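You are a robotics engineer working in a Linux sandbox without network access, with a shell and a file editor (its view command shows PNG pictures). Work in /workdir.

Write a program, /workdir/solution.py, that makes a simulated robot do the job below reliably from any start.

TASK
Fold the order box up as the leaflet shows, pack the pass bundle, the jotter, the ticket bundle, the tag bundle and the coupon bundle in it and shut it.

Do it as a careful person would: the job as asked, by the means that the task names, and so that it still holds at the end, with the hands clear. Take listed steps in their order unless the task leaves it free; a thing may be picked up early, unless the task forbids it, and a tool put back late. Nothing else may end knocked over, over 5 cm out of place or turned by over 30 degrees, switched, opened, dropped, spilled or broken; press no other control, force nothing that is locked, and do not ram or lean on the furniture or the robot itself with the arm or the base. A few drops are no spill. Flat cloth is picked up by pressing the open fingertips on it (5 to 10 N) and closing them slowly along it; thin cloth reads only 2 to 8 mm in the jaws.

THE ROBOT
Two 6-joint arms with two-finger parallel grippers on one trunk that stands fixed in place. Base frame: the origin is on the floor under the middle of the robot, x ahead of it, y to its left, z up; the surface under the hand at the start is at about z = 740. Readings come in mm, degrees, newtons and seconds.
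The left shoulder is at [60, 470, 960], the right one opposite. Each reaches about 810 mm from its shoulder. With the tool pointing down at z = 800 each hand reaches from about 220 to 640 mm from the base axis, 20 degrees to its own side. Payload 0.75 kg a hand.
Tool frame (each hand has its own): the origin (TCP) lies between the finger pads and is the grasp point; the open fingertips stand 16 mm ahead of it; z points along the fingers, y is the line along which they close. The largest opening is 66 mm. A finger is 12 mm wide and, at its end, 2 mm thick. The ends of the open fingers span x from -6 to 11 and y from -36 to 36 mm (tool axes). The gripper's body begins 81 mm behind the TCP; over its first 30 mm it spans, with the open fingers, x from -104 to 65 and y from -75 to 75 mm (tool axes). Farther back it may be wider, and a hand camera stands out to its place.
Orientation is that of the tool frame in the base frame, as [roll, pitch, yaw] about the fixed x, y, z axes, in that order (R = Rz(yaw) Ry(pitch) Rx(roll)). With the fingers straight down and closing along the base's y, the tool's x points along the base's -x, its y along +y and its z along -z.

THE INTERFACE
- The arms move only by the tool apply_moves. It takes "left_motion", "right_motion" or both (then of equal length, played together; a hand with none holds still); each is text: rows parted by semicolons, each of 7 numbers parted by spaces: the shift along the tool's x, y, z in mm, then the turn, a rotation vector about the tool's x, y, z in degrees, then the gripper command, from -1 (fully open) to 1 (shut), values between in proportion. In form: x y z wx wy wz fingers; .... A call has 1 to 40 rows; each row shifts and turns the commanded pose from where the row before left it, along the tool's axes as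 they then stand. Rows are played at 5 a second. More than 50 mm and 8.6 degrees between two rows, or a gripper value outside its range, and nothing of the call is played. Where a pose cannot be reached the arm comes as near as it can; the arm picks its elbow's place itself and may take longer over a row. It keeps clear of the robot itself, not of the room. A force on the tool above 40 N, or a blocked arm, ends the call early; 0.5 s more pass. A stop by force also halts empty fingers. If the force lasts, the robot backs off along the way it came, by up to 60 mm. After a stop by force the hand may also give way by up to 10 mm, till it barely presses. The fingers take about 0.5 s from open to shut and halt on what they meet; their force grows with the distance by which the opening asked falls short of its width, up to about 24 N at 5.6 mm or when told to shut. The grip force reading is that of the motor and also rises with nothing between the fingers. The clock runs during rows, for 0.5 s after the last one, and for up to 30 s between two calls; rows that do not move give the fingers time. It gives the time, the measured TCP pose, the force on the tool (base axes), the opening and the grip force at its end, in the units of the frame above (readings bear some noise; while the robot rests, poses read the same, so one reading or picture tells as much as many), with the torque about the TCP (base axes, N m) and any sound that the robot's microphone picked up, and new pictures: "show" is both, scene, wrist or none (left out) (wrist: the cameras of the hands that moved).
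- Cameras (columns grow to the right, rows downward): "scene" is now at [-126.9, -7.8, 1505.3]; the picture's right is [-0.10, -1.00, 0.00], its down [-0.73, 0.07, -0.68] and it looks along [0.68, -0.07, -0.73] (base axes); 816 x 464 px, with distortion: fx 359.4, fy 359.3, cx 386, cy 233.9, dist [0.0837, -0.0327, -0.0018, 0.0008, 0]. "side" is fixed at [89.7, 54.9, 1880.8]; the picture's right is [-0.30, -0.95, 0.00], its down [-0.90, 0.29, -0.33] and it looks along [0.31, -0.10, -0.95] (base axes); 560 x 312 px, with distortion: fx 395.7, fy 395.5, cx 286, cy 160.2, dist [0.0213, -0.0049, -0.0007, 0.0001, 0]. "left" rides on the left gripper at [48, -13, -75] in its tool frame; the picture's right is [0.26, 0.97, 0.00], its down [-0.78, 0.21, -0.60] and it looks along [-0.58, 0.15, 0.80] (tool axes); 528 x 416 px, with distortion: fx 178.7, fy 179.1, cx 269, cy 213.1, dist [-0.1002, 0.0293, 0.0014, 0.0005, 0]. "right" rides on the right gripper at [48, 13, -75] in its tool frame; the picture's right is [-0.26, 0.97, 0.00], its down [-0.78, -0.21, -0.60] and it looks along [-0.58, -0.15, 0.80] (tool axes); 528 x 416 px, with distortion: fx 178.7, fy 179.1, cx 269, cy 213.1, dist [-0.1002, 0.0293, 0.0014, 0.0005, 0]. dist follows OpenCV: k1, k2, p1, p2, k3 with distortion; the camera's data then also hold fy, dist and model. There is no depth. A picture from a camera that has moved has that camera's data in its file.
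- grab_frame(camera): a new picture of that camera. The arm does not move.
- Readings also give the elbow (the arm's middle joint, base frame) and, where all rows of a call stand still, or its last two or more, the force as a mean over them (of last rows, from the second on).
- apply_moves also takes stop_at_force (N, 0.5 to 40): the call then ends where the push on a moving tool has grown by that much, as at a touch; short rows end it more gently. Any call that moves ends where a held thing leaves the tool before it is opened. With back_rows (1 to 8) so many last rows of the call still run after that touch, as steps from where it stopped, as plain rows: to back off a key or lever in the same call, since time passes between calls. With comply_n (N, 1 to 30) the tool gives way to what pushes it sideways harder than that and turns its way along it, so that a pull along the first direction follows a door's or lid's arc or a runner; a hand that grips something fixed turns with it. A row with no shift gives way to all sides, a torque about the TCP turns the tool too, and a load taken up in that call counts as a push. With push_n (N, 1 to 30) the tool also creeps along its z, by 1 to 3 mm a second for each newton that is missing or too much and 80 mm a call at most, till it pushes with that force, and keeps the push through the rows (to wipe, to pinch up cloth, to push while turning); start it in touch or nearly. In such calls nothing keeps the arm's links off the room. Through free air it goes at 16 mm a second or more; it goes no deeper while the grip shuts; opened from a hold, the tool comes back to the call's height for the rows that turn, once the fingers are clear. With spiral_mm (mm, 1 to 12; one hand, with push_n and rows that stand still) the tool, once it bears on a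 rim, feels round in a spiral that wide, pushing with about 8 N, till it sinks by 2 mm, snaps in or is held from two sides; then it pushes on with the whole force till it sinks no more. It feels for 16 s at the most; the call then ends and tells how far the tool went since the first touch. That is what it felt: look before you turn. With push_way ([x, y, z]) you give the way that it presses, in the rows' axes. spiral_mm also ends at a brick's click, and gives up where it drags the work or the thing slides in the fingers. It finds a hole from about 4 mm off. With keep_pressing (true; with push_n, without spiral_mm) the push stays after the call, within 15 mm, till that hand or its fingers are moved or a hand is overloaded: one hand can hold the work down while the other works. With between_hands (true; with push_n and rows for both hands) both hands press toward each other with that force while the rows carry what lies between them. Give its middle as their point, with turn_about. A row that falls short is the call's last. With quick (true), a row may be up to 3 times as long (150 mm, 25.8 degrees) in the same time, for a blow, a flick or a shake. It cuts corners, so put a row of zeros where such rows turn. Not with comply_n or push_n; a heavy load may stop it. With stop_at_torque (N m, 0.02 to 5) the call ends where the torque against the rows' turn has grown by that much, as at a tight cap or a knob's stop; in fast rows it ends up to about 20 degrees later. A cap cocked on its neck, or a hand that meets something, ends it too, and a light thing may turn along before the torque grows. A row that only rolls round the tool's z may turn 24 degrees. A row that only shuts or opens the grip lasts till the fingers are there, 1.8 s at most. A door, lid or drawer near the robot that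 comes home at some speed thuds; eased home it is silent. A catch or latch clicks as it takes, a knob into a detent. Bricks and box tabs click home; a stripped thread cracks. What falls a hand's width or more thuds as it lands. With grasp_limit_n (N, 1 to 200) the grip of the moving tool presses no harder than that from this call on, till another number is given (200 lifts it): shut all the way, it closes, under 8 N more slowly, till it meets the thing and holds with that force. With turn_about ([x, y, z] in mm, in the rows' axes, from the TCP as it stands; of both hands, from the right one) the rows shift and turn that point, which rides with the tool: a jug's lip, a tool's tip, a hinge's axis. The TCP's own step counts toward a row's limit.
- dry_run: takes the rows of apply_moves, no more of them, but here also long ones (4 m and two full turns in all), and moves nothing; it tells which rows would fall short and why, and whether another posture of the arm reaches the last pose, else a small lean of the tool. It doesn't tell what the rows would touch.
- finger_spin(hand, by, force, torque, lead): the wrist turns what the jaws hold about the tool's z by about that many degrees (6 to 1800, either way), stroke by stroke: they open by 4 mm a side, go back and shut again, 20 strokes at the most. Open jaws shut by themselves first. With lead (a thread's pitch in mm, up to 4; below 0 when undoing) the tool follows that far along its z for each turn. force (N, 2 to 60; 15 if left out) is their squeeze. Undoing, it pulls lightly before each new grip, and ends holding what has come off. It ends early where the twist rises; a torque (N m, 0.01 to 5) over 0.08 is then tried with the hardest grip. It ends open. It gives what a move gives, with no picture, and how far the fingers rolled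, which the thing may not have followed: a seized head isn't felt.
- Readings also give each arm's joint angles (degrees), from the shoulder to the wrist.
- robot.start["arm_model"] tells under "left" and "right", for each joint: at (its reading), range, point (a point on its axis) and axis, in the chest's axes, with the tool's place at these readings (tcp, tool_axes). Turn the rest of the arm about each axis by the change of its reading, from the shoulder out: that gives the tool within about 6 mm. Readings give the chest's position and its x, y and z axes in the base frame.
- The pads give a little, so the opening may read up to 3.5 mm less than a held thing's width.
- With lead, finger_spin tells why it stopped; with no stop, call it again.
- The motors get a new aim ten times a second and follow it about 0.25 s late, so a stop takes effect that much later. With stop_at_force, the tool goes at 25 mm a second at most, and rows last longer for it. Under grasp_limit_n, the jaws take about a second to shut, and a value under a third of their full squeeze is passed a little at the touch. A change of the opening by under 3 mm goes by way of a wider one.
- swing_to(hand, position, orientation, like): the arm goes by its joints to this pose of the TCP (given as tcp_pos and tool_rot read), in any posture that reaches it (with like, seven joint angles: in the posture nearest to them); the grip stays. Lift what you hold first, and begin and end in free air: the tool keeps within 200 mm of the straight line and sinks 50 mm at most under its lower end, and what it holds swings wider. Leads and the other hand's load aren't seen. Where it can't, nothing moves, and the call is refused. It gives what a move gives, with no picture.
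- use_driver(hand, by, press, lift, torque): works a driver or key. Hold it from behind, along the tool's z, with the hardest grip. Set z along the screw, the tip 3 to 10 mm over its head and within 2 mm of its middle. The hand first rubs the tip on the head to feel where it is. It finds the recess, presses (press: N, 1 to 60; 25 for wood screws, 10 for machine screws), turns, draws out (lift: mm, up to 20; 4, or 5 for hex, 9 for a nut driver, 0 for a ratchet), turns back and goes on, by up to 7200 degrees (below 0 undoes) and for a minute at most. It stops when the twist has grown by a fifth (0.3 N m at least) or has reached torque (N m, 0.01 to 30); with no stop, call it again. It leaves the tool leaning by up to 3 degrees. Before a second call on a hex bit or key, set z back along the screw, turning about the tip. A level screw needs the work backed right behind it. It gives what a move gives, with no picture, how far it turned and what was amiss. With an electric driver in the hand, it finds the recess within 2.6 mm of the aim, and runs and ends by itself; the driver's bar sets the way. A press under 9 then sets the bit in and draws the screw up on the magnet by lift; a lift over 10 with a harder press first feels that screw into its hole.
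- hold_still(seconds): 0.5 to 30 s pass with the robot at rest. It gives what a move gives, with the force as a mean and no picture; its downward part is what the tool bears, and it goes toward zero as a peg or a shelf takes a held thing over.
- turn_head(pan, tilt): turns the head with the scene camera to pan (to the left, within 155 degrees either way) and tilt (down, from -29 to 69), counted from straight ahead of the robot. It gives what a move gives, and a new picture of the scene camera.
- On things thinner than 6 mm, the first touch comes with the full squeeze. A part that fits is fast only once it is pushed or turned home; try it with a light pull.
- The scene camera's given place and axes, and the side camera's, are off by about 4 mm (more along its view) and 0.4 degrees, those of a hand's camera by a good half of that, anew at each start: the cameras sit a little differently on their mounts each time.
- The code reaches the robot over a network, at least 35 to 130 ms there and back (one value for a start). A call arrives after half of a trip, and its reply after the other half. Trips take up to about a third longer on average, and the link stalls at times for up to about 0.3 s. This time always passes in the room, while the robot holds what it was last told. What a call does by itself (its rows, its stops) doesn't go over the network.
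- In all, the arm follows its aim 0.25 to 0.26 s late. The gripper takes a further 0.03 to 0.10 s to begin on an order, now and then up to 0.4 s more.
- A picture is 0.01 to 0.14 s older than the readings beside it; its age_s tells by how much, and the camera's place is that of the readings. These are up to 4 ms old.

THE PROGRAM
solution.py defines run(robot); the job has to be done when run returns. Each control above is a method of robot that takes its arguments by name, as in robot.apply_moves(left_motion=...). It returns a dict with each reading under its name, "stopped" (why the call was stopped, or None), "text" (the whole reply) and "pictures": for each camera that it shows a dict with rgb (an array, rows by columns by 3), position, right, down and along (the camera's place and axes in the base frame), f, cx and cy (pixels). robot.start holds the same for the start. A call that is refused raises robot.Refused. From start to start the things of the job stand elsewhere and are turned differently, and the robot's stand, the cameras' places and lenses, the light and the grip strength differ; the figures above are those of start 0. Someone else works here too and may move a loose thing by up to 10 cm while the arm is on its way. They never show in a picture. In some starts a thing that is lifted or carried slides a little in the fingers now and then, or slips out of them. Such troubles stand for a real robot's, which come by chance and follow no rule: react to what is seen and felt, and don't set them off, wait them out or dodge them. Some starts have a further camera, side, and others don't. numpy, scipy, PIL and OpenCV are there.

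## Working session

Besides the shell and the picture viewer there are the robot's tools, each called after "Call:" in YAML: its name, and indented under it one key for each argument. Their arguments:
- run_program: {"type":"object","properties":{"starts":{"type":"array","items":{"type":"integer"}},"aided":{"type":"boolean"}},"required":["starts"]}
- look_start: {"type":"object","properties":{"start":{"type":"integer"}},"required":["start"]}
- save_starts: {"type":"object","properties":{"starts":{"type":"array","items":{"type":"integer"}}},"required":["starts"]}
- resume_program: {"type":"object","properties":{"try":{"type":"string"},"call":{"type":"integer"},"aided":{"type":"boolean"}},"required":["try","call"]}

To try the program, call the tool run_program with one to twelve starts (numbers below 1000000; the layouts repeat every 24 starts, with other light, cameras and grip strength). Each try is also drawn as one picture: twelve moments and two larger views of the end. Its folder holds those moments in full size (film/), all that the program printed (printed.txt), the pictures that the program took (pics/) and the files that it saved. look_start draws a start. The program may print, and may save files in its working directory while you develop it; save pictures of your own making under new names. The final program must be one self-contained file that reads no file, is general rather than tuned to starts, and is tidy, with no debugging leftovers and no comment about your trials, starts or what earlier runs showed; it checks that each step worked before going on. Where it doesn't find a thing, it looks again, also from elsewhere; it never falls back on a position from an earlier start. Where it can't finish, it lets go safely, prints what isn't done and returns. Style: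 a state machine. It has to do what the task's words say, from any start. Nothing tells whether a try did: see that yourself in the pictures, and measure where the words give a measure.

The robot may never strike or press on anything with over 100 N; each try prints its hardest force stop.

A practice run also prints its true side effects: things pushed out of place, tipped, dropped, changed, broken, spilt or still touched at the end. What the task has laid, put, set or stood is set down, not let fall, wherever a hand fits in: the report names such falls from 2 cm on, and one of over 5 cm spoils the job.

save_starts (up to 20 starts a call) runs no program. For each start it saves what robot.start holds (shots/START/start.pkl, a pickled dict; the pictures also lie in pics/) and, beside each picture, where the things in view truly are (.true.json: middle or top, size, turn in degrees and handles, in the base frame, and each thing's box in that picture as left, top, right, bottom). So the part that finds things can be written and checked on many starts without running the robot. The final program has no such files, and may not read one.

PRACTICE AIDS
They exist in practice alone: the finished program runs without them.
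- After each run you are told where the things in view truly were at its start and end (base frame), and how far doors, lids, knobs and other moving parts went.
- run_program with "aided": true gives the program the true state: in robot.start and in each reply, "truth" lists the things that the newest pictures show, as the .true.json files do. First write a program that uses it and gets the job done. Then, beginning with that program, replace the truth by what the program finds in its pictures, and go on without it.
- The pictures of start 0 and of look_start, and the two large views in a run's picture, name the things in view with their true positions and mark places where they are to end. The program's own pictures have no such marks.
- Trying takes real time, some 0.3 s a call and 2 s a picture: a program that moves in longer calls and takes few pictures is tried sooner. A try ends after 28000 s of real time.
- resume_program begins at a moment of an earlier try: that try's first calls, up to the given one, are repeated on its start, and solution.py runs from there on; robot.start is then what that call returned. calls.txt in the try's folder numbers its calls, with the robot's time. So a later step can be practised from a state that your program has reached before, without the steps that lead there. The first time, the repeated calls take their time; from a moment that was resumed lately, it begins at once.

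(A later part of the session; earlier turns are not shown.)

```bash
cd /workdir && cat src/f_steps* src/g_fold*
```

```text
# ------------------------------------------------- watching and placing the box

CAMERAS = ("scene", *HANDS)
FITTING = 0.7               # the least share of the outline that matches where the estimate is right


class Moved(Trouble):
    """The box is not where it was."""


def rest_pose(hand):
    return Pose((330, SIDE_OF[hand] * 430, 1020), DOWN, WIDEST)


def rest(rig):
    travel(rig, {hand: rest_pose(hand) for hand in HANDS})


def best_fit(rig, views, guesses=({},), reaches=(12, 8, 5, 3, 3)):
    """Of the guesses (crease angles by name, the likeliest first) the one that fits the views best, with its match."""
    trials = [rig.estimate.supposing(guess) for guess in guesses]
    matches = [trial.fit(views, reaches) for trial in trials]
    best = np.argmax([trial.hits - 2 * trial.misses - 6 * rank for rank, trial in enumerate(trials)])
    say("  fit", vec(*matches) * 100, [int(t.hits - 2 * t.misses) for t in trials], describe(trials[best]), true_state(rig))
    return matches[best], trials[best]


def search_box(rig, guesses=({},)):
    """Find the box anew from the head, with the hands out of the way."""
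    rest(rig)
    view = rig.view("scene")
    rig.estimate.x[PLACE] = find_box(rig.estimate, view, rig.estimate.x[2] + np.arange(-180, 180, 4))
    rig.estimate.loosen(10, 3)
    match, trial = best_fit(rig, [view], guesses, (8, 5, 3, 3))
    if match < FITTING:
        raise Moved("the box is not to be seen as it should be")
    rig.estimate.take(trial)


def calibrate(rig):
    """Learn the errors of each arm from how the flat blank looks to its camera in several postures."""
    for hand in HANDS:
        fitted = 0
        for x, y, distance, tilt, swivel, roll in (
                (0, 90, 330, 10, 0, 0), (-40, 120, 230, 5, 0, 70), (40, 120, 230, 5, 0, -70),
                (0, 110, 230, 35, 30, 0), (-60, 60, 230, 30, -35, 0)):
            target = box_point(rig, x, y if hand == "left" else -y - 60, 0)
            pose = looking(hand, target, distance, tilt, heading(hand, target) + swivel, roll)
            if reach_margin(hand, pose.position, pose.axes) < 4:
                continue
            travel(rig, {hand: pose})
            rig.move({hand: [pose]})
            match, trial = best_fit(rig, [rig.view(hand)], reaches=(24, 16, 10, 5, 3, 3)[fitted > 1:])
            if match > FITTING:
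                rig.estimate.take(trial)
                fitted += 1
        travel(rig, {hand: rest_pose(hand)})
        confirm_box(rig)
        if fitted < 3:
            raise Moved("the %s hand does not see the blank where it should be" % hand)


def stand_back(rig):
    """Take both hands out of the way, to where their cameras see the part of the box that is being worked on."""
    lids = np.vstack([lid_spheres(rig.estimate.supposing(outcome)) for outcome in [{}, *rig.outcomes]])
    poses = {}
    for hand in HANDS:
        target = box_point(rig, 0, rig.focus, 0) + vec(0, 70 * SIDE_OF[hand], 0)
        options = []
        for distance, tilt, swivel in product((290, 340, 390), (25, 40), (15, -10, -35)):
            pose = looking(hand, target, distance, tilt, heading(hand, target) - swivel * SIDE_OF[hand])
            cost = distance / 25 + tilt / 5 - swivel / 15
            options.append((min(freedom(hand, [pose]) + 25, card_room(hand, [pose], lids), 35) - cost, pose))
        poses[hand] = max(options, key=lambda pair: pair[0])[1]
    travel(rig, poses)


def inspect(rig):
    """See where the box is now, and which of the outcomes of the last step has come about."""
    rig.estimate.loosen(5, 2)
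    for attempt in range(2):
        stand_back(rig)
        match, trial = best_fit(rig, [rig.view(camera) for camera in CAMERAS], rig.outcomes, (16, 10, 5, 3, 3))
        if match > FITTING:
            rig.estimate.take(trial).settle()
            rig.outcomes = [{}]
            return
        if attempt == 0:
            search_box(rig, rig.outcomes)
    raise Moved("the box is not to be seen as it should be")


def confirm_box(rig):
    """Make sure that the box has stayed where it was while the hands were on their way."""
    trial = Estimate().take(rig.estimate)
    trial.loosen(5, 2)
    match = trial.fit([rig.view("scene")], (6, 3, 3))
    shift = abs(trial.x - rig.estimate.x)[PLACE]
    say("  confirm %.2f" % match, shift)
    if match < 0.55 or (shift > (5, 5, 2.5)).any():
        raise Moved("the box has been moved")


def hover(pose, height=15):
    return pose.but(UP * height, force=(0, 0, 0))


def withdrawn(pose, distance):
    return pose.but(-pose.axes[:, 2] * distance, force=(0, 0, 0))


def take_places(rig, ways, heights={}):
    """Bring each hand down from above to the first pose of its way."""
    travel(rig, {hand: hover(poses[0], heights.get(hand, 15)) for hand, poses in ways.items()})
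    confirm_box(rig)
    for hand in ways:
        rig.trim(hand)
    rig.move({hand: [hover(poses[0], 0), poses[0]] for hand, poses in ways.items()}, speed=5)


def let_go(rig, hand):
    rig.move({hand: [hover(rig.goal(hand), 0), hover(rig.goal(hand))]})


def release(rig, hand, opened, away):
    """Open the fingers, give them time to come free, and only then take the hand away."""
    rig.move({hand: [opened]}, wait=2)
    rig.move({hand: [away]}, speed=15)


def slide_places(start, end):
    count = 2 + int(max(np.linalg.norm((end - start)[:2]) / 10, abs(end - start)[2] / 2.5))
    return [start + (end - start) * t for t in np.linspace(0, 1, count)]


def slide_spots(rig):
    """For each hand the spots (cost, x, y) where the card is flat and free."""
    front = [(0, 0, 120), (2, -50, 120), (2, 50, 120)] if rig.estimate.angle("front") < 5 else []
    return {"left": front + [(3, 0, 50), (4, -40, 40), (4, 40, 40)],
            "right": [(0, 0, -200), (2, -40, -200), (2, 40, -200), (4, 0, -130), (4, 0, -270)]}


def slide_box(rig, place, press=9):
    """Press a fingertip of each hand on the flat card and slide the box over the table to the place."""
    places = slide_places(rig.estimate.x[PLACE], place)
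    options = {hand: [] for hand in HANDS}
    for hand, spots in slide_spots(rig).items():
        for (cost, *spot), lean in product(spots, (0, 10, 20, 30, 38)):
            points = [vec(*p[:2], TABLE) + rz(p[2]) @ (*spot, CARD) for p in places]
            drag = unit(points[-1] - points[0]) * press * 0.6
            poses = [resting_on(point, leaning(heading(hand, np.mean(points, 0)), lean), 0, press) for point in points]
            options[hand].append((cost + abs(lean - 10) / 5, poses[:1] + [pose.but(force=pose.force + drag) for pose in poses]))
    ways = choose(rig, options)
    take_places(rig, ways)
    rig.move({hand: poses[1:] for hand, poses in ways.items()})
    for hand in HANDS:
        rig.trim(hand)
    rig.move({hand: poses[-1:] for hand, poses in ways.items()}, wait=1)
    rig.estimate.x[PLACE] = place
    rig.estimate.loosen(6, 2)
    for arm in rig.arms.values():
        arm.trim[:] = 0
    rig.move({hand: [poses[-1].but(force=(0, 0, -press)), hover(poses[-1], 0), hover(poses[-1])]
              for hand, poses in ways.items()})


def drag_box(rig, place):
    """Take the front wall between the left hand's fingers and draw and turn the tray over the table to the place.

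    The grip can work the wall's tabs loose, so they are pressed home again afterwards.
    """
    def way(flip, pitch, x=-3):
        def pose(place, gap):
            point = vec(*place[:2], TABLE) + rz(place[2]) @ (x, WALL_Y - 3.3, WALL_HEIGHT - 13)
            return at_tip(point, rz(place[2]) @ pointing((0, flip, 0), (0, pitch, 0)), gap)
        start = rig.estimate.x[PLACE]
        return [pose(start, 30), *[pose(p, 0) for p in slide_places(start, place)], pose(place, 30)]

    poses = choose(rig, {"left": [(abs(pitch) / 3, way(flip, pitch)) for flip in (1, -1) for pitch in (0, 10, -10)]})["left"]
    travel(rig, {"right": rest_pose("right")})
    take_places(rig, {"left": poses}, {"left": 30})
    rig.move({"left": poses[1:2]}, wait=2)
    say("  drag grip", rig.reply["left_finger_gap"], rig.reply["left_grip_force"])
    probe(rig, ("scene",), "gripped")
    rig.move({"left": poses[2:-1]}, spin=3, wait=2)
    probe(rig, ("scene",), "dragged")
    rig.estimate.x[PLACE] = place
    rig.estimate.loosen(8, 5)
    top = hover(poses[-2], 17).but(rz(place[2]) @ vec(0, -2.5, 0) - rig.shortfall("left") * (1, 1, 0))
    release(rig, "left", poses[-1], hover(poses[-1], 35))
    probe(rig, ("scene",), "released")
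    rig.move({"left": [hover(top, 18)]}, wait=2)
    rig.trim("left")
    rig.move({"left": [top, top.but(force=(0, 0, -22))]}, speed=5, wait=10)
    say("  reseat", rig.shortfall("left") @ box_axes(rig), rig.reply["left_wrist_force"])
    rig.move({"left": [top, hover(top, 25)]})
    probe(rig, ("scene",), "left")
# ------------------------------------------------------------------ folding

FULL_GRIP = 200
CREASE = 0.004                      # N m per degree
SET_FROM, SET_SHARE = 12, 0.55      # a crease keeps this share of what it is bent beyond that angle
HELD_SHARE = 0.64                   # and this share where it is held for a while
BASE_SPOTS = {hand: [(0, 0, 55 * s), (1, -20, 70 * s), (2, 0, 110 * s)] for hand, s in SIDE_OF.items()}

# The free edge of a flat panel: the hand that pinches it, where along it, how far from the crease, and how hard.
Edge = namedtuple("Edge", "hand along width squeeze")
EDGES = {("side", NEAR): Edge("right", -55, 51.1, 12), ("side", FAR): Edge("left", 60, 51.1, 12),
         "top": Edge("left", 0, 55.9, 7.5), "flap": Edge("right", 0, 43.3, 12)}

# The angle at which a folded panel is to come to rest, and the least that will do.
Fold = namedtuple("Fold", "aim least")
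FOLDS = {("side", NEAR): Fold(90, 86), ("side", FAR): Fold(90, 86), "top": Fold(76, 55),
         ("wing", NEAR): Fold(92, 72), ("wing", FAR): Fold(92, 72), "flap": Fold(55, 42)}
EARS = [("ear", side, end) for end in (FRONT, BACK) for side in (NEAR, FAR)]
UPRIGHT = 82
FRONT_SHUT = {"front": 90, "top": 90, "inner": 90}
FRONT_SPRUNG = [dict(zip(FRONT_SHUT, angles)) for angles in ((50, 66, 48), (50, 33, 72), (45, 70, 5), (25, 60, 5))]


def hinge_frame(rig, name, along):
    """A point on the crease, and the directions outward, along the crease and up off the parent."""
    panel = PANELS[name]
    axes, origin = rig.estimate.frames()[panel.parent]
    axis = axes @ panel.axis
    return origin + axes @ (panel.hinge + abs(panel.axis) * along), np.cross(axes[:, 2], axis), axis, axes[:, 2]


def raised(rig, name):
    """How far the panel's free end stands up from its parent."""
    return rig.estimate.angle(name) + (rig.estimate.angle("inner") if name == "top" else 0)


def edge_is_up(rig, name):
    """Whether to try a fingertip under the panel's edge; the more often it has been pinched, the less will do."""
    return raised(rig, name) > max(12 - 3 * rig.pinches, 3)


def overbend(rig, name):
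    """How far to bend a crease for it to spring back to its aim; further than last time if that fell a little short."""
    aim, start = FOLDS[name].aim, raised(rig, name)
    peak = SET_FROM + aim / HELD_SHARE
    return min(rig.peaks.get(name, peak) + (aim - start) / HELD_SHARE, 170) if start > 0.8 * aim else peak


def check_card(rig, hand, what):
    say("  card", what, rig.reply[hand + "_finger_gap"], rig.reply[hand + "_grip_force"], rig.shortfall(hand) @ box_axes(rig))
    if rig.reply[hand + "_finger_gap"] < 0.8:
        raise Trouble("the fingers do not hold " + what)


def holds(rig, hand, spots, drag=(0, 0, 0), force=23):
    """Ways to press the open fingertips on the flat card at one of the spots (cost, x, y)."""
    ways = []
    for (cost, x, y), lean, swivel in product(spots, (10, 20, 30, 38), (0, -20, 20, -40, 40)):
        point = box_point(rig, x, y, CARD)
        pose = resting_on(point, leaning(heading(hand, point) + swivel, lean), 56, force)
        ways.append((cost + abs(lean - 20) / 5 + abs(swivel) / 15, [pose, pose.but(force=pose.force + drag)]))
    return ways


def pinches(rig, name):
    """Ways to stand one fingertip behind the crease, pinch the flat panel's edge with the other and tip it up."""
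    edge = EDGES[name]
    inset = 6.0 if edge.width > 50 else 8.0
    span = edge.width + inset
    hinge, out, axis, _ = hinge_frame(rig, name, edge.along)

    def way(flip, pitch):
        foot = hinge - out * inset + UP * (CARD / 2 + 5 * abs(np.sin(pitch * RAD)))

        def pose(tilt, gap, force=0, height=0):
            axes = turn(axis * tilt) @ pointing(out * flip, out * pitch)
            return at_tip(foot + UP * height, axes, min(gap, WIDEST), -flip, (0, 0, -force))
        level = -2.6 / span / RAD + (rig.heel if name == "top" else 0)
        return [pose(level, span + 5, 19), pose(level, span - 7, 19).but(out * 3),
                pose(level - 1, span + 5, 19), pose(level - 1, span - 7, 19).but(out * 3),
                pose(36, span - 7, 19).but(out * 1.5), pose(36, span + 7, 5), pose(36, span + 7, 0, 20)]

    return [(abs(pitch) / 3, way(flip, pitch)) for flip in (1, -1) for pitch in (0, 8, -8, 16, -16)]


def pinch_up(rig, name):
    """Bend a flat panel up far enough to get a fingertip under its edge."""
    hand = EDGES[name].hand
    _, out, axis, _ = hinge_frame(rig, name, 0)
    ways = choose(rig, {hand: pinches(rig, name)})
    take_places(rig, ways)
    say("  pinch", name, rig.shortfall(hand) @ box_axes(rig), "tq %.2f" % (rig.reply[hand + "_torque"] @ axis))
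    _, pinch, lower, lower_pinch, tip, *leaving = ways[hand]
    outer_tip_floats = rig.reply[hand + "_torque"] @ axis < -0.2
    if outer_tip_floats and name != "top":
        rig.move({hand: [lower]})
        pinch = lower_pinch
    rig.move({hand: [pinch.but(gap=pinch.gap - 8)]}, wait=2, grasp_limit_n=EDGES[name].squeeze)
    say("  pinched", rig.shortfall(hand) @ box_axes(rig), rig.reply[hand + "_finger_gap"], rig.reply[hand + "_grip_force"])
    if name == "top" and rig.shortfall(hand) @ out < -4.5:
        rig.heel += 1
        raise Trouble("the inner fingertip slid onto the inner wall")
    rig.outcomes = [{name: 10}]
    rig.pinches += 1
    rig.move({hand: [tip.but(gap=tip.gap - 8)]})
    say("  tipped", rig.reply[hand + "_finger_gap"], rig.reply[hand + "_grip_force"])
    probe(rig, (hand,), "tipped")
    rig.move({hand: leaving}, grasp_limit_n=FULL_GRIP)


def sweeps(rig, name, peak, overlap=11):
    """Ways to carry a raised panel over with the pad of the outer finger."""
    edge = EDGES[name]
    hinge, out, axis, up = hinge_frame(rig, name, edge.along)
    start = raised(rig, name)

    def way(flip, pitch):
        axes = pointing(out * flip, out * pitch)
        poses = []
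        for angle in np.linspace(start, peak, 2 + int((peak - start) / 9)):
            radial, inward = (turn(axis * angle) @ v for v in (out, up))
            strain = angle - max(start, SET_SHARE * (angle - SET_FROM))
            force = inward * 1000 * CREASE * strain / (edge.width - overlap / 2)
            force -= radial * np.interp(angle, (50, 90), (4, 0))
            point = hinge - inward * CARD / 2
            point += radial * edge.width - up * overlap if angle < 90 else radial * (edge.width - overlap)
            point[2] = max(point[2], TABLE + 1.5 + 5 * abs(axes[2, 0]))
            poses.append(at_tip(point, axes, WIDEST, flip, force))
        return [poses[0].but(out * 6, force=(0, 0, 0))] + poses

    return [(abs(pitch) / 4, way(flip, pitch)) for flip in (1, -1) for pitch in (0, 10, -10, 20, -20, 30, -30)]


def fold_over(rig, name):
    """Fold a raised panel over beyond its angle and hold it there till the crease has set."""
    hand, holder = EDGES[name].hand, OTHER[EDGES[name].hand]
    start, aim, peak = raised(rig, name), FOLDS[name].aim, overbend(rig, name)
    outward = hinge_frame(rig, name, 0)[1]
    ways = choose(rig, {hand: sweeps(rig, name, peak), holder: holds(rig, holder, BASE_SPOTS[holder], 3 * outward)})
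    poses = ways[hand]
    take_places(rig, ways)
    ears = {ear: -14 for ear in EARS if PANELS[ear].parent == name}
    rig.outcomes = [{name: angle, **ears} for angle in (aim, aim / 2, 5)]
    if name == "top":
        rig.outcomes.append({"top": 4, "inner": aim})
    rig.peaks[name], rig.pinches = peak, 0
    rig.move({hand: poses[1:], holder: ways[holder][1:]}, speed=8)
    for wait in (3, 3, 25):
        say("  fold", name, round(peak), "short", rig.shortfall(hand) @ box_axes(rig))
        rig.trim(hand, 1)
        rig.move({hand: poses[-1:]}, wait=wait)
    say("  at peak", rig.shortfall(hand) @ box_axes(rig), rig.reply[hand + "_wrist_force"])
    probe(rig, (hand,), "peak")
    rig.arms[hand].trim[:] = 0
    back = int(len(poses) * max(aim - 25 - start, 0) / (peak - start))
    rig.move({hand: [pose.but(force=(0, 0, 0)) for pose in poses[back:][::-1]], holder: ways[holder][:1]}, speed=10)
    let_go(rig, holder)


def ear_start(rig, name):
    """Where to grip an ear: folding the side wall leaves it splayed by up to 35 degrees."""
    return rig.estimate.angle(name) if rig.estimate.angle(name) > 10 else -17


def ear_turns(rig, name, radius=36):
    """Ways to take an ear between the fingers from above and turn it about its crease."""
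    _, side, end = name
    box = box_axes(rig)
    start = ear_start(rig, name)
    hinge = box_point(rig, side * (SIDE_X + 1), end * EAR_Y, 22)

    def way(flip, pitch, lean, peak):
        def pose(angle, gap):
            turned = box @ rz(side * end * angle)
            axes = ry(-lean) @ turned @ pointing((flip, 0, 0), (pitch, 0, 0))
            return at_tip(hinge + turned @ vec(0, end * radius, 0), axes, gap)
        first = pose(start, 44)
        return [hover(first, 42), first, *[pose(angle, 0) for angle in np.linspace(start, peak, 20)],
                pose(110, 0), pose(84, 0), pose(84, 24)]

    return [(abs(pitch) / 3 + lean + (148 - peak), way(flip, pitch, lean, peak))
            for flip in (1, -1) for pitch in (0, 10, -10) for lean in (0, 3, 6) for peak in (148, 142)]


def turn_ear(rig, name):
    """Turn an ear in beyond its angle and hold it there till the crease has set.

    An ear is hard to see against the card behind it, so the fingers' opening tells where it is.
    """
    def expect(angle):
        rig.outcomes = [{name: angle, side: rig.estimate.angle(side)}]

    hand, side = "left" if name[2] == FRONT else "right", PANELS[name].parent
    holder = OTHER[hand]
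    ways = choose(rig, {hand: ear_turns(rig, name), holder: holds(rig, holder, BASE_SPOTS[holder])})
    _, first, grip, *turning, back, upright, opened = ways[hand]
    take_places(rig, ways, {hand: 3})
    expect((ear_start(rig, name) + 70) % 150 - 25)
    rig.move({hand: [first, grip]}, speed=5, wait=2)
    check_card(rig, hand, "the ear")
    expect(20)
    rig.move({hand: turning}, spin=7, wait=25)
    check_card(rig, hand, "the ear")
    expect(83)
    rig.peaks[name] = 145
    rig.move({hand: [back, upright]}, spin=7)
    release(rig, hand, opened, hover(opened, 45))
    let_go(rig, holder)


def front_lifts(rig, x=55, peak=58, depth=22):
    """Ways to take the upright inner wall between the fingers and lift the front wall by it."""
    box, (axes, origin) = box_axes(rig), rig.estimate.frames()["inner"]
    hinge = box_point(rig, x, WALL_Y, CARD / 2)
    foot = (origin + axes @ vec(x, INNER_Y - 4, 0) - hinge) @ box
    front = rig.estimate.angle("front")
    bend = rig.estimate.angle("top") + rig.estimate.angle("inner")

    def way(flip, pitch, last):
        def pose(angle, gap):
            slope = np.interp(angle, (front, peak), (front + bend, last))
            point = rx(angle - front) @ foot + rx(slope) @ vec(0, INNER_END - INNER_Y + 4 - depth, 0)
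            return at_tip(hinge + box @ point, box @ rx(slope - 90) @ pointing((0, flip, 0), (0, pitch, 0)), gap)
        return [pose(front, 40), *[pose(angle, 0) for angle in np.linspace(front, peak, 7)],
                pose(peak / 2, 0), pose(peak / 2, 36)]

    return [(abs(pitch) / 3 + (120 - last) / 3, way(flip, pitch, last))
            for flip in (1, -1) for pitch in (0, 10, 20) for last in (120, 110, 100)]


def lift_front(rig):
    """Bend the front wall up far enough to get a fingertip under it."""
    ways = choose(rig, {"left": front_lifts(rig), "right": holds(rig, "right", [(0, -25, -10), (4, -25, -25)])})
    poses = ways["left"]
    take_places(rig, ways, {"left": 35})
    creases = {name: rig.estimate.angle(name) for name in ("top", "inner")}
    rig.outcomes = [{"front": angle, **creases} for angle in (27, 5)]
    rig.move({"left": poses[1:2]}, wait=2)
    check_card(rig, "left", "the inner wall")
    rig.move({"left": poses[2:-2]}, speed=8, wait=15)
    probe(rig, ("right",), "lifted")
    rig.move({"left": poses[-2:-1]}, speed=8)
    release(rig, "left", poses[-1], hover(poses[-1], 40))
    let_go(rig, "right")


def front_rolls(rig, x=30):
    """Ways to push the front wall upright, turn the inner wall down, squeeze both together and let go.

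    The places (y, z) are those of the inner fingertip.
    """
    box = box_axes(rig)

    def way(flip, pitch):
        def pose(y, z, tilt, gap, push=0, down=0):
            axes = box @ rx(-tilt) @ pointing((0, flip, 0), (0, pitch, 0))
            return at_tip(box_point(rig, x, y, z), axes, gap, -flip, box @ vec(0, -push, -down))
        return [pose(170, 48, 50, 44), pose(145, 50, 50, 44, 1), pose(125, 57, 50, 44, 2), pose(108, 63, 50, 44, 3),
                pose(87, 69, 50, 44, 4), pose(64, 72, 50, 44, 5), pose(55, 62, 37, 47, 4), pose(52, 51, 24, 45, 3, 3),
                pose(55, 39, 12, 39, 3, 4), pose(61, 29, 3, 32, 2, 4), pose(68, 23, 0, 25, 2, 3), pose(88, 21, 0, 0, 1, 1),
                pose(68, 11, 0, 25, 2, 2), pose(88, 10, 0, 0, 1, 1), pose(61, 14, 0, 56)]

    return [(abs(pitch - 10) / 3, way(flip, pitch)) for flip in (1, -1) for pitch in (0, 10, 20)]


def press_top(rig, holding, x=-70):
    """While the left hand holds the doubled front wall lightly, go round it with the right and press the tabs home from above."""
    point = box_point(rig, x, WALL_Y - 5, WALL_HEIGHT + CARD + 1) - rig.shortfall("left") * (1, 1, 0)
    start, corner = hover(rig.goal("right"), 70), box_point(rig, x - 15, -45, 0)[:2]

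    def way(lean, pitch, swivel):
        press = resting_on(point, box_axes(rig) @ ry(-pitch) @ leaning(90, lean) @ rz(swivel), 0, 8)
        return [start, *transit("right", start, hover(press), [corner]), press]

    presses = [(abs(lean - 20) / 4 + abs(swivel) / 10, way(lean, pitch, swivel))
               for lean, pitch, swivel in product((10, 20, 30), (0, 10, 20), (0, 20, -20))]
    *route, press = choose(rig, {"left": [(0, [holding])], "right": presses}, FRONT_SHUT)["right"]
    let_go(rig, "right")
    rig.move({"right": route}, speed=20)
    rig.trim("right")
    rig.move({"right": [hover(press, 0), press]}, speed=4)
    rig.move({"right": [press.but(force=(0, 0, -force)) for force in range(10, 27, 2)]})
    for force in (26, 28, 30, 30):
        if rig.clicks < 2:
            rig.move({"right": [press.but(force=(0, 0, -force))]}, wait=8)
    probe(rig, ("right",), "seat")
    rig.move({"left": [holding.but(gap=24, force=(0, 0, 0))]}, wait=2, grasp_limit_n=FULL_GRIP)
    rig.move({"right": [press.but(force=(0, 0, -26))]}, wait=35)
    say("  pressed", rig.reply["right_wrist_force"], rig.shortfall("right"))
    probe(rig, ("right",), "held")
    rig.move({"right": [press, *route[::-1]]}, speed=20)


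def lock_front(rig):
    """Raise the front wall over the ears, turn the inner wall down behind them and squeeze till its tabs click home."""
    ways = choose(rig, {"left": front_rolls(rig), "right": holds(rig, "right", [(0, 10, -45), (2, 0, -55)])}, FRONT_SHUT)
    _, *roll, high_open, high, low_open, low, free = ways["left"]
    take_places(rig, ways)
    if rig.estimate.angle("front") < UPRIGHT:
        rig.clicks = 0
    caught = {name: 90 for name in (("side", NEAR), ("side", FAR), *EARS[:2])}
    rig.outcomes = [{**FRONT_SHUT, **caught}, *FRONT_SPRUNG]
    rig.move({"left": roll[:5]}, speed=7)
    probe(rig, ("right",), "risen")
    rig.move({"left": roll[5:]}, speed=5)
    probe(rig, ("right",), "rolled")
    draws = 0
    for opened, squeeze in [(high_open, high)] + [(low_open, low)] * 9:
        rig.move({"left": [opened, squeeze]}, speed=3, wait=5, grasp_limit_n=FULL_GRIP)
        gap = rig.reply["left_finger_gap"]
        say("  squeezed", gap, rig.reply["left_grip_force"], rig.shortfall("left") @ box_axes(rig), rig.clicks)
        if gap > 33:
            break
        if gap < 11:
            draws += 1
            draw = squeeze.but(-4 * UP, force=squeeze.force - 6 * UP)
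            rig.move({"left": [draw]}, wait=2, grasp_limit_n=7)
            if rig.clicks >= 2 or draws == 2:
                press_top(rig, draw)
                break
            rig.move({"left": [draw.but(gap=13)]}, wait=2, grasp_limit_n=FULL_GRIP)
    say("  clicks", rig.clicks)
    let_go(rig, "right")
    release(rig, "left", free, hover(free, 60))
```

```bash
cd /workdir && cat src/b_box* src/d_arm* 
```

```text
# ------------------------------------------------------------ the box model
# Box frame: the origin lies on the table under the middle of the base,
# X points to the far side wall, Y to the front wall, Z up.

CARD = 3.0
SIDE_X, WALL_Y, EAR_Y, WALL_HEIGHT = 96.5, 91.5, 88.0, 51.0
TOP_Y, INNER_Y, INNER_END = 142.5, 149.2, 198.4
LID_Y, WING_X, WING_END, FLAP_Y, FLAP_END = -142.6, 91.8, 135.2, -315.7, -359.0
NEAR, FAR = -1, 1
FRONT, BACK = 1, -1


class Panel:
    """A convex piece of the blank, hinged to its parent."""

    def __init__(self, parent, hinge, outward, outline):
        self.parent = parent
        self.hinge = vec(*hinge, 0)
        self.axis = np.cross(vec(*outward, 0), UP)
        self.corners = np.array(outline, float)
        self.sides = np.roll(self.corners, -1, 0) - self.corners
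        normals = unit(self.sides[:, ::-1] * [1, -1])
        self.normals = normals * np.sign(normals[0] @ (self.corners[0] - self.corners.mean(0)))
        self.limits = (self.normals * self.corners).sum(1)
        spans = [np.linspace(a, b, 2 + int((b - a) / 15)) for a, b in zip(self.corners.min(0), self.corners.max(0))]
        grid = np.stack(np.meshgrid(*spans, [0]), -1).reshape(-1, 3)
        self.grid = grid[self.contains(grid, 4)]

    def contains(self, points, margin=0.0):
        return (points[..., :2] @ self.normals.T < self.limits + margin).all(-1)


def make_panels():
    def both(*half):
        return list(half) + [(-x, y) for x, y in half[::-1]]

    panels = {
        "base": Panel(None, (0, 0), (0, 1), both((SIDE_X, -WALL_Y), (SIDE_X, WALL_Y))),
        "front": Panel("base", (0, WALL_Y), (0, 1), both((97.5, WALL_Y), (97.5, TOP_Y))),
        "top": Panel("front", (0, TOP_Y), (0, 1), both((93.5, TOP_Y), (93.5, INNER_Y))),
        "inner": Panel("top", (0, INNER_Y), (0, 1), both((93.6, INNER_Y), (91.1, INNER_END))),
        "back": Panel("base", (0, -WALL_Y), (0, -1), both((97.5, -WALL_Y), (97.5, LID_Y))),
        "lid": Panel("back", (0, LID_Y), (0, -1), both((WING_X, LID_Y), (WING_X, FLAP_Y))),
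        "flap": Panel("lid", (0, FLAP_Y), (0, -1), both((87.2, FLAP_Y), (76.2, FLAP_END))),
    }
    side = [(SIDE_X, -EAR_Y), (147.6, -EAR_Y), (147.6, EAR_Y), (SIDE_X, EAR_Y)]
    ear = [(99.6, EAR_Y), (145.7, EAR_Y), (145.7, 128.5), (135, 147.6), (99.6, 147.6)]
    wing = [(WING_X, -145), (113.8, -161.2), (127.3, -179.7), (WING_END, -197),
            (WING_END, -293.4), (WING_X, -309.7)]
    for s in (NEAR, FAR):
        panels["side", s] = Panel("base", (s * SIDE_X, 0), (s, 0), [(s * x, y) for x, y in side])
        panels["wing", s] = Panel("lid", (s * WING_X, 0), (s, 0), [(s * x, y) for x, y in wing])
        for e in (FRONT, BACK):
            panels["ear", s, e] = Panel(("side", s), (0, e * EAR_Y), (0, e),
                                        [(s * x, e * y) for x, y in ear])
    return panels


PANELS = make_panels()
NAMES = list(PANELS)


def panel_frames(place, angles):
    """For each panel the axes and origin that carry its flat drawing into the room."""
    frames = {"base": (rz(place[2]), vec(place[0], place[1], TABLE + CARD / 2))}
    for name, angle in zip(NAMES[1:], angles):
        panel = PANELS[name]
        axes, origin = frames[panel.parent]
        folded = axes @ turn(panel.axis * angle)
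        frames[name] = folded, origin + (axes - folded) @ panel.hinge
    return frames


def make_rim():
    """Points along all panels' edges: panel number, place and outward normal."""
    rim = []
    for number, panel in enumerate(PANELS.values()):
        for corner, side, normal in zip(panel.corners, panel.sides, panel.normals):
            length = np.linalg.norm(side)
            for along in np.linspace(3, length - 3, int(length / 6) if length > 12 else 0):
                rim.append([number, *(corner + side * along / length), 0, *normal, 0])
    rim = np.array(rim)
    return rim[:, 0].astype(int), rim[:, 1:4], rim[:, 4:]


RIM_PANEL, RIM_POINT, RIM_NORMAL = make_rim()


def card_depth(frames, eye, rays):
    """Distance along each ray to the nearest panel (inf where it meets none)."""
    depth = np.full(len(rays), np.inf)
    for name, (axes, origin) in frames.items():
        start, way = (eye - origin) @ axes, rays @ axes
        for face in (-CARD / 2, CARD / 2):
            distance = (face - start[2]) / (way[:, 2] + 1e-9)
            hit = (distance > 0) & PANELS[name].contains(start + distance[:, None] * way)
            depth = np.where(hit, np.minimum(depth, distance), depth)
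    return depth


# ------------------------------------------------------------------ moving

STIFFNESS = vec(1.0, 5.0, 3.5, 1.4, 1.8, 1.0)        # N m per degree
SAG = vec(0, 0.14, 0.14, 0.45, 0.45, 0)              # degrees per N m of weight
FRICTION = vec(0.14, 0.22, 0.12, 0.13, 0.13, 0.1)    # degrees of lag
LOAD_FRICTION = vec(0.08, 0.08, 0.08, 0.08, 0.08, 0)  # further degrees per N m


class Trouble(Exception):
    """A step did not work out."""


class Stopped(Trouble):
    """The robot cut a move short."""


class Cramped(Trouble):
    """A hand cannot get to where it is needed."""


class Pose:
    """A true tool pose, with the opening and the force that the fingertips are to exert."""

    def __init__(self, position, axes, gap, force=(0, 0, 0)):
        self.position = np.array(position, float)
        self.axes = axes
        self.gap = gap
        self.force = np.array(force, float)

    def but(self, shift=(0, 0, 0), gap=None, force=None):
        return Pose(self.position + shift, self.axes, self.gap if gap is None else gap,
                    self.force if force is None else force)

    def toward(self, other, t):
        axes = self.axes @ turn(rotvec(self.axes.T @ other.axes) * t)
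        mix = lambda a, b: a + (b - a) * t
        return Pose(mix(self.position, other.position), axes, mix(self.gap, other.gap),
                    mix(self.force, other.force))

    def tip(self, finger=0):
        return self.position + self.axes @ tip_offset(self.gap, finger)


def tip_offset(gap, finger):
    """The end of a finger's pad (finger: -1, 1, or 0 for the middle) in the tool frame."""
    return vec(3, finger * gap / 2, FINGER_TIP)


def at_tip(point, axes, gap, finger=0, force=(0, 0, 0)):
    return Pose(point - axes @ tip_offset(gap, finger), axes, gap, force)


def weight_torques(hand, q):
    position, tool, points, axes = chain(hand, q)
    masses = [(1, 0.8, points[1] * 0.35 + points[2] * 0.65), (2, 0.32, points[2] * 0.65 + points[3] * 0.35),
              (3, 0.41, points[2] * 0.17 + points[3] * 0.83), (4, 0.115, points[3] + tool[:, 2] * 45),
              (5, 0.6, position + tool @ vec(-8, 0, -100))]
    torques = np.zeros(6)
    for link, mass, centre in masses:
        torques[:link + 1] += (np.cross(centre - points, -0.00981 * mass * UP) * axes).sum(1)[:link + 1]
    return torques


class Arm:
    """Turns wanted true poses into rows, making up for sag, friction and give."""

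    def __init__(self, hand, estimate):
        self.hand = hand
        self.estimate = estimate
        self.goal = self.command = self.strain = None
        self.drag = np.zeros(6)
        self.trim = np.zeros(3)     # what is added to the wanted place because the tool fell short
        self.adrift = True          # whether the robot's commanded pose is known only roughly

    def aim(self, pose):
        """The pose to command so that the tool comes to the wanted one."""
        q = self.estimate.reading(self.hand, pose.position + self.trim, pose.axes)
        position, tool, points, axes = chain(self.hand, q)
        levers = position + tool[:, 2] * FINGER_TIP - points
        push = (np.cross(levers, pose.force) * axes).sum(1) / 1000
        weight = weight_torques(self.hand, q)
        strain = q + push / STIFFNESS
        if self.strain is not None:
            self.drag = np.clip(self.drag + (strain - self.strain) / 0.15, -1, 1)
        self.strain = strain
        lag = self.drag * (FRICTION + LOAD_FRICTION * abs(push - weight))
        return chain(self.hand, strain - SAG * weight + lag)[:2]

    def restart(self, pose):
        """Take the arm to be at rest in this pose."""
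        self.strain, self.drag, self.trim, self.adrift = None, np.zeros(6), np.zeros(3), True
        self.command, self.goal = self.aim(pose), pose

    def row(self, pose):
        """A row toward the pose, and whether it gets there."""
        target, start = Pose(*self.aim(pose), 0), Pose(*self.command, 0)
        count = 1 + int(max(np.linalg.norm(target.position - start.position) / 49,
                            np.linalg.norm(rotvec(start.axes.T @ target.axes)) / 8.4))
        step = start.toward(target, 1 / count)
        self.command, self.goal = (step.position, step.axes), pose
        return np.r_[(step.position - start.position) @ start.axes, rotvec(start.axes.T @ step.axes),
                     np.clip(1 - 2 * pose.gap / WIDEST, -1, 1)], count == 1

    def route(self, poses, speed, spin):
        """The poses with steps filled in between them."""
        route, before = [], self.goal
        for pose in poses:
            count = 1 + int(max(np.linalg.norm(pose.position - before.position) / speed,
                                np.linalg.norm(rotvec(before.axes.T @ pose.axes)) / spin,
                                np.linalg.norm(pose.force - before.force) / 6) - 1e-6)
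            route += [before.toward(pose, k / count) for k in range(1, count + 1)]
            before = pose
        return route


class Rig:
    """The robot with its two arms, its cameras and what they have shown."""

    def __init__(self, robot):
        self.robot = robot
        self.reply = robot.start
        self.estimate = Estimate()
        self.arms = {hand: Arm(hand, self.estimate) for hand in HANDS}
        self.bundles = {}       # where each bundle was last seen
        self.packed = []
        self.carried = None     # the hand that holds a bundle, and the pose where it took it
        self.outcomes = [{}]    # the crease angles that the last step may have left
        self.focus = 0          # the y, in the box's frame, of the part that is being worked on
        self.clicks = self.pinches = 0
        self.heel = 0           # degrees by which a pinch is tipped to load its inner fingertip
        self.peaks = {}         # how far each crease has been bent

    def listen(self, reply):
        self.clicks += sum(line.count("click") for line in reply["text"].splitlines() if line.startswith("heard"))
        return reply

    def note(self, reply):
        self.reply = self.listen(reply)
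        return reply

    def now(self, hand):
        """The tool's true pose, from the newest reading."""
        joints = joint_angles(hand, *read_pose(self.reply, hand))
        return Pose(*self.estimate.arm(hand, joints)[:2], self.reply[hand + "_finger_gap"])

    def goal(self, hand):
        return self.arms[hand].goal

    def shortfall(self, hand):
        return self.goal(hand).position - self.now(hand).position

    def trim(self, hand, share=(1, 1, 0)):
        """Make up, from now on, for what the hand has come to rest off its goal."""
        self.arms[hand].trim += np.clip(self.shortfall(hand) * share, -8, 8)

    def swing(self, hand, pose):
        """Go to a pose in free air by the joints, which also tells where the command stands."""
        arm = self.arms[hand]
        arm.restart(pose.but(gap=self.reply[hand + "_finger_gap"]))
        position, axes = arm.command
        like = np.insert(joint_angles(hand, position, axes), 2, 0)
        if hand == "left":
            like *= (-1, 1, 1, 1, -1, 1, -1)
        orientation = Rotation.from_matrix(axes).as_euler("xyz", degrees=True)
        self.note(self.robot.swing_to(hand=hand, position=position.tolist(),
                                      orientation=orientation.tolist(), like=like.tolist()))
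        arm.adrift = False

    def move(self, ways, speed=30, spin=6, wait=0, carrying=False, **options):
        """Take each hand through its list of poses, then stay for so many rows."""
        routes = {hand: self.arms[hand].route(poses, speed, spin) for hand, poses in ways.items()}
        for hand, route in routes.items():
            if min(reach_margin(hand, *chain(hand, self.estimate.reading(hand, p.position, p.axes))[:2])
                   for p in route) < 0.5:
                raise Cramped("a pose is out of the %s hand's reach" % hand)
        done, length = 0, max(map(len, routes.values())) + wait
        while done < length:
            texts, reached = {hand: [] for hand in routes}, []
            while done < length and len(reached) < 40:
                rows = {hand: self.arms[hand].row(route[min(done, len(route) - 1)]) for hand, route in routes.items()}
                for hand, (row, _) in rows.items():
                    texts[hand].append(" ".join("%.4f" % v for v in row))
                done += all(there for _, there in rows.values())
                reached.append(done)
            reply = self.note(self.robot.apply_moves(
                **{hand + "_motion": ";".join(rows) for hand, rows in texts.items()}, **options))
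            stop = reply["stopped"] or ("out of reach" if "out of reach" in reply["text"] else "")
            if stop:
                for hand in HANDS:
                    self.arms[hand].restart(self.now(hand))
                if carrying or "left the tool" not in stop:
                    raise Stopped(stop)
                row = re.search(r"row (\d+)", stop)
                done = min(reached[int(row[1]) - 1] if row else done, length - 1)

    def view(self, camera):
        reply = self.listen(self.robot.grab_frame(camera=camera))
        return View(camera, reply["pictures"][camera], self.reply)
```

View /workdir/runs/092_start106/film.png

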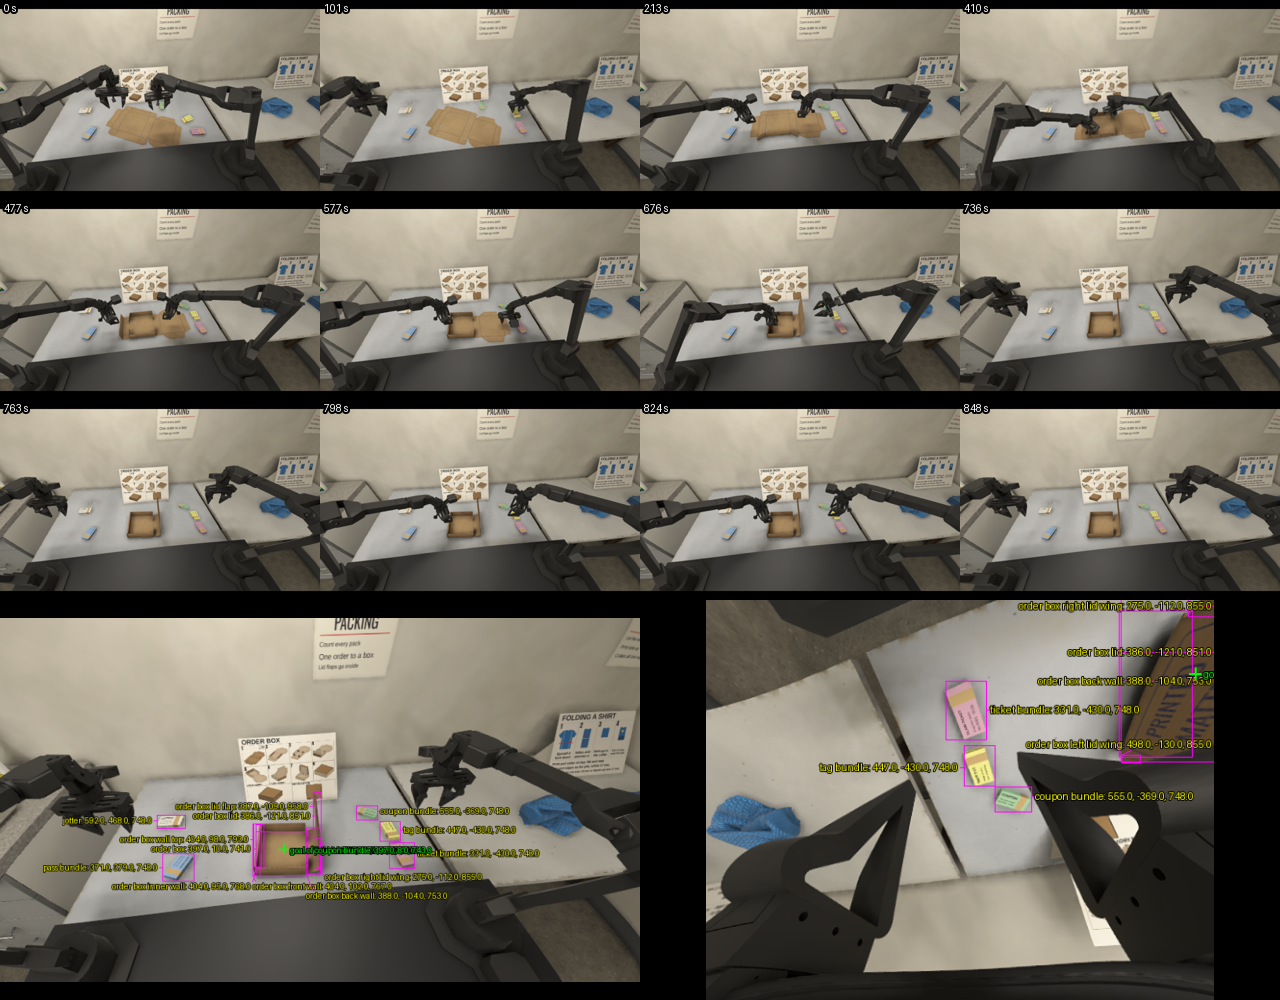

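```bash
cd /workdir && awk '{print substr($0,1,170)}' runs/092_start106/calls.txt | sed -n '1,3p'; grep -n "" runs/092_start106/calls.txt | awk -F' ' '{print substr($0,1,140)}' | sed -n '250,340p'; ls runs/092_start106/pics | grep png | tail -80 | tr '\n' ' '
```

```text
1 1.6 s swing_to
2 3.3 s swing_to
3 4.6 s apply_moves
250:250 483.7 s apply_moves
251:251 485.6 s apply_moves
252:252 491.6 s apply_moves
253:253 493.2 s apply_moves
254:254 494.7 s apply_moves
255:255 495.9 s apply_moves
256:256 497.6 s apply_moves
257:257 500.6 s apply_moves
258:258 500.7 s grab_frame
259:259 500.9 s grab_frame
260:260 501.0 s grab_frame
261:261 505.2 s apply_moves
262:262 505.3 s grab_frame
263:263 507.4 s apply_moves
264:264 511.9 s apply_moves
265:265 514.8 s apply_moves
266:266 515.8 s apply_moves
267:267 518.4 s apply_moves
268:268 521.7 s apply_moves
269:269 524.5 s apply_moves
270:270 525.8 s apply_moves
271:271 526.8 s apply_moves
272:272 530.7 s apply_moves
273:273 532.5 s apply_moves
274:274 535.0 s apply_moves
275:275 536.4 s apply_moves
276:276 544.2 s apply_moves
277:277 548.5 s apply_moves
278:278 549.5 s apply_moves
279:279 550.7 s apply_moves
280:280 552.2 s apply_moves
281:281 553.2 s apply_moves
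282:282 554.0 s swing_to
283:283 555.1 s apply_moves
284:284 555.9 s swing_to
285:285 559.4 s apply_moves
286:286 559.5 s grab_frame
287:287 559.6 s grab_frame
288:288 559.8 s grab_frame
289:289 563.0 s apply_moves
290:290 563.1 s grab_frame
291:291 564.9 s apply_moves
292:292 566.5 s apply_moves
293:293 567.5 s apply_moves
294:294 569.0 s apply_moves
295:295 571.6 s apply_moves
296:296 571.7 s grab_frame
297:297 571.9 s grab_frame
298:298 572.0 s grab_frame
299:299 576.8 s apply_moves
300:300 577.0 s grab_frame
301:301 579.0 s apply_moves
302:302 579.9 s apply_moves
303:303 581.7 s apply_moves
304:304 583.8 s apply_moves
305:305 585.2 s apply_moves
306:306 590.5 s apply_moves
307:307 590.6 s grab_frame
308:308 590.7 s grab_frame
309:309 590.8 s grab_frame
310:310 597.4 s apply_moves
311:311 597.5 s grab_frame
312:312 600.0 s apply_moves
313:313 603.0 s apply_moves
314:314 605.6 s apply_moves
315:315 614.3 s apply_moves
316:316 615.9 s apply_moves
317:317 620.3 s apply_moves
318:318 621.8 s apply_moves
319:319 623.2 s apply_moves
320:320 624.9 s apply_moves
321:321 631.1 s apply_moves
322:322 631.3 s grab_frame
323:323 631.4 s grab_frame
324:324 631.5 s grab_frame
325:325 638.4 s apply_moves
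326:326 638.5 s grab_frame
327:327 641.0 s apply_moves
328:328 649.6 s apply_moves
329:329 650.8 s apply_moves
330:330 655.6 s apply_moves
331:331 660.2 s apply_moves
332:332 661.9 s apply_moves
333:333 668.1 s apply_moves
334:334 668.3 s grab_frame
335:335 668.4 s grab_frame
336:336 668.5 s grab_frame
337:337 675.4 s apply_moves
338:338 675.5 s grab_frame
339:339 678.1 s apply_moves
340:340 682.9 s apply_moves
237_scene.png 238_left.png 239_right.png 241_scene.png 247_scene.png 248_left.png 249_right.png 251_scene.png 257_scene.png 258_left.png 259_right.png 261_scene.png 271_scene.png 272_left.png 273_right.png 275_scene.png 284_scene.png 285_left.png 286_right.png 288_scene.png 313_scene.png 314_left.png 315_right.png 317_scene.png 323_scene.png 324_left.png 325_right.png 327_scene.png 334_scene.png 335_left.png 336_right.png 338_scene.png 350_scene.png 351_left.png 352_right.png 354_scene.png 362_scene.png 363_left.png 364_right.png 366_scene.png 373_scene.png 374_left.png 375_right.png 377_scene.png 384_scene.png 385_left.png 386_right.png 388_scene.png 394_scene.png 395_left.png 396_right.png 398_scene.png 404_scene.png 405_left.png 406_right.png 408_scene.png 414_scene.png 415_left.png 416_right.png 418_scene.png 424_scene.png 425_left.png 426_right.png 428_scene.png 434_scene.png 435_left.png 436_right.png 438_scene.png 444_scene.png 445_left.png 446_right.png 448_scene.png 454_scene.png 455_left.png 456_right.png 458_scene.png 464_scene.png 465_left.png 466_right.png 468_scene.png 
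```

```bash
cd /workdir && cat dev/sig.py; cat dev/t27.py; cat dev/e25.py; cat dev/b.py; cat dev/m.py; cat dev/k.sh; ls dev
```

```text
import sys,itertools
for d in sys.argv[1:]:
    L=[l.split() for l in open(f'/workdir/runs/{d}/calls.txt')]
    out=[]
    for k,g in itertools.groupby(L,key=lambda l:l[3]):
        g=list(g); c={'apply_moves':'m','grab_frame':'g','swing_to':'SWING'}[k]
        out.append(f"{c}{len(g)}"+(f"@{g[0][0]}/{g[0][1]}s" if c=='SWING' else '')+('\n' if c=='g' and len(g)==3 else ''))
    print(d,' | '.join(x.strip() for x in ' '.join(out).split('\n')),'\n')
exec(open('/workdir/dev/fake.py').read())
import json,os
from PIL import Image
d=sys.argv[1]; x0,y0=float(sys.argv[2]),float(sys.argv[3])
T={int(l.split()[0]):l.split()[1] for l in open(d+'/calls.txt')}
tiles=[]
for f in sorted(glob.glob(d+'/pics/*_scene.png')):
    c=json.load(open(f[:-4]+'.json')); n=int(os.path.basename(f).split('_')[0])
    im=np.array(Image.open(f).convert('RGB'))
    R=np.array([c['right'],c['down'],c['along']]); l=R@(vec(x0,y0,748)-c['position'])
    fx=c.get('f',c.get('fx')); u,v=int(l[0]/l[2]*fx+c['cx']),int(l[1]/l[2]*fx+c['cy'])
    t=cv2.resize(im[v-30:v+30,u-40:u+40],None,fx=2,fy=2); cv2.putText(t,'%d %s'%(n,T.get(n,'')),(2,12),0,0.45,(255,255,0),1); tiles.append(t)
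while len(tiles)%10: tiles.append(tiles[0]*0)
Image.fromarray(np.vstack([np.hstack(tiles[i:i+10]) for i in range(0,len(tiles),10)])).save('/workdir/pics/m.png')
def experiment(g,st):
    g.reply=g.robot.last=g.robot.start
    for h in HANDS: g.arms[h].restart(g.now(h))
    say('tip',g.now('right').tip(),g.robot.start['stopped'],g.robot.start['right_wrist_force'])
    for c in ('scene','right'): g.view(c)
    say(g.robot.truth.get('ticket bundle'))
    rest(g); g.estimate.loosen(5,2); inspect(g); del g.bundles['ticket bundle']
    job=Job(g); job.stages=job.stages[(['cal']+[s.title for s in STAGES]).index(st['name']):][:1]; job.calibrated=True
    job.run('decide')
#!/usr/bin/env python3
"b.py EXP.py [run markname]"
import sys,glob,os,base64; sys.path.insert(0,'/workdir/dev')
from v import *
res=None
if len(sys.argv)>2:
    d=rundir(sys.argv[2]); ms=[]
    with open(d+'/marks.pkl','rb') as f:
        while True:
            try: ms.append(pickle.load(f))
            except EOFError: break
    m=[m for m in ms if m['name']==sys.argv[3] or str(m['n'])==sys.argv[3]][-1]; res=base64.b64encode(pickle.dumps(m)).decode(); print('resume',os.path.basename(d),m['n'])
src=''.join(open(f).read() for f in sorted(glob.glob('/workdir/src/[a-y]_*.py')))+'RESUME=%r\n'%(res,)+open('/workdir/dev/harness.py').read()+open('/workdir/dev/'+sys.argv[1]).read()
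compile(src,'solution.py','exec')
open('/workdir/solution.py','w').write(src)
#!/usr/bin/env python3
"""m.py RUN name1 name2 ... : montage; scene pics are cropped"""
import sys,glob,os
from PIL import Image, ImageDraw
run=sys.argv[1]
d=sorted(glob.glob(f'/workdir/runs/{int(run):03d}_*'))[0] if run.isdigit() else run
crop=(230,130,610,400); ims=[]; cols=3; S=(528,416)
for n in sorted(sys.argv[2:],key=lambda a:"=" not in a):
    if n.startswith('crop='): crop=tuple(map(int,n[5:].split(','))); continue
    if n.startswith('cols='): cols=int(n[5:]); continue
    if n.startswith('size='): S=tuple(map(int,n[5:].split(','))); continue
    k=n.rstrip('slrd'); 
    for ch in n[len(k):]:
        cam={'s':'scene','l':'left','r':'right','d':'side'}[ch]
        f=(glob.glob(f'{d}/**/c{int(k):03d}_{cam}.png',recursive=True)+['none'])[0]
        if not os.path.exists(f): print('no',f); continue
        im=Image.open(f).convert('RGB')
        if cam=='scene': im=im.crop(crop)
        elif cam in('left','right'): im=im.rotate(180)
        im=im.resize(S,Image.LANCZOS).point(lambda v:int(255*(v/255)**0.8))
        ImageDraw.Draw(im).text((3,3),f'{k} {cam}',fill=(255,0,0)); ims.append(im)
W=Image.new('RGB',(S[0]*min(cols,len(ims)),S[1]*((len(ims)+cols-1)//cols)))
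for i,im in enumerate(ims): W.paste(im,(i%cols*S[0],i//cols*S[1]))
W.save('/workdir/pics/m.png')
#!/bin/bash
/workdir/dev/r.sh "$1" "$2" "${3:-.}" ${4:-1} ${5:-60} | grep -v "confirm\|choose" | sed -E 's/F(8[89]|9[01]) T[0-9]+ I[0-9]+//g; s/E(nf|ff|nb|fb)[0-9]+ ?//g; s/S[nf][0-9]+ ?//g; s/ SS//g; s/ E( |$)/ /g; s/ +/ /g'
b.py
base.py
bt.py
e1.py
e10.py
e11.py
e12.py
e13.py
e14.py
e15.py
e16.py
e17.py
e18.py
e19.py
e2.py
e20.py
e21.py
e22.py
e23.py
e24.py
e25.py
e26.py
e3.py
e4.py
e5.py
e6.py
e7.py
e8.py
e9.py
f.sh
fake.py
final.py
final_079.py
final_084.py
final_092.py
fit1.py
fit2.pkl
fit2.py
fit3.py
fit4.py
fit5.py
fit6.py
fit7.py
full.py
g.sh
harness.py
k.sh
kin.py
l.py
lint.py
m.py
mosaic.py
o.sh
off.py
old_e_steps.py
p1.py
part.py
ps.py
q.sh
r.sh
s.sh
sig.py
src_055
src_056
src_059
src_065
src_068
src_069
src_078
src_079
src_084
src_092
src_old
sub.py
t1.py
t10.py
t11.py
t12.py
t13.py
t14.py
t15.py
t16.py
t17.py
t18.py
t19.py
t2.py
t20.py
t21.py
t22.py
t23.py
t24.py
t25.py
t26.py
t27.py
t28.py
t3.py
t4.py
t5.py
t6.py
t7.py
t8.py
t9.py
u.py
v.py
w.py
```

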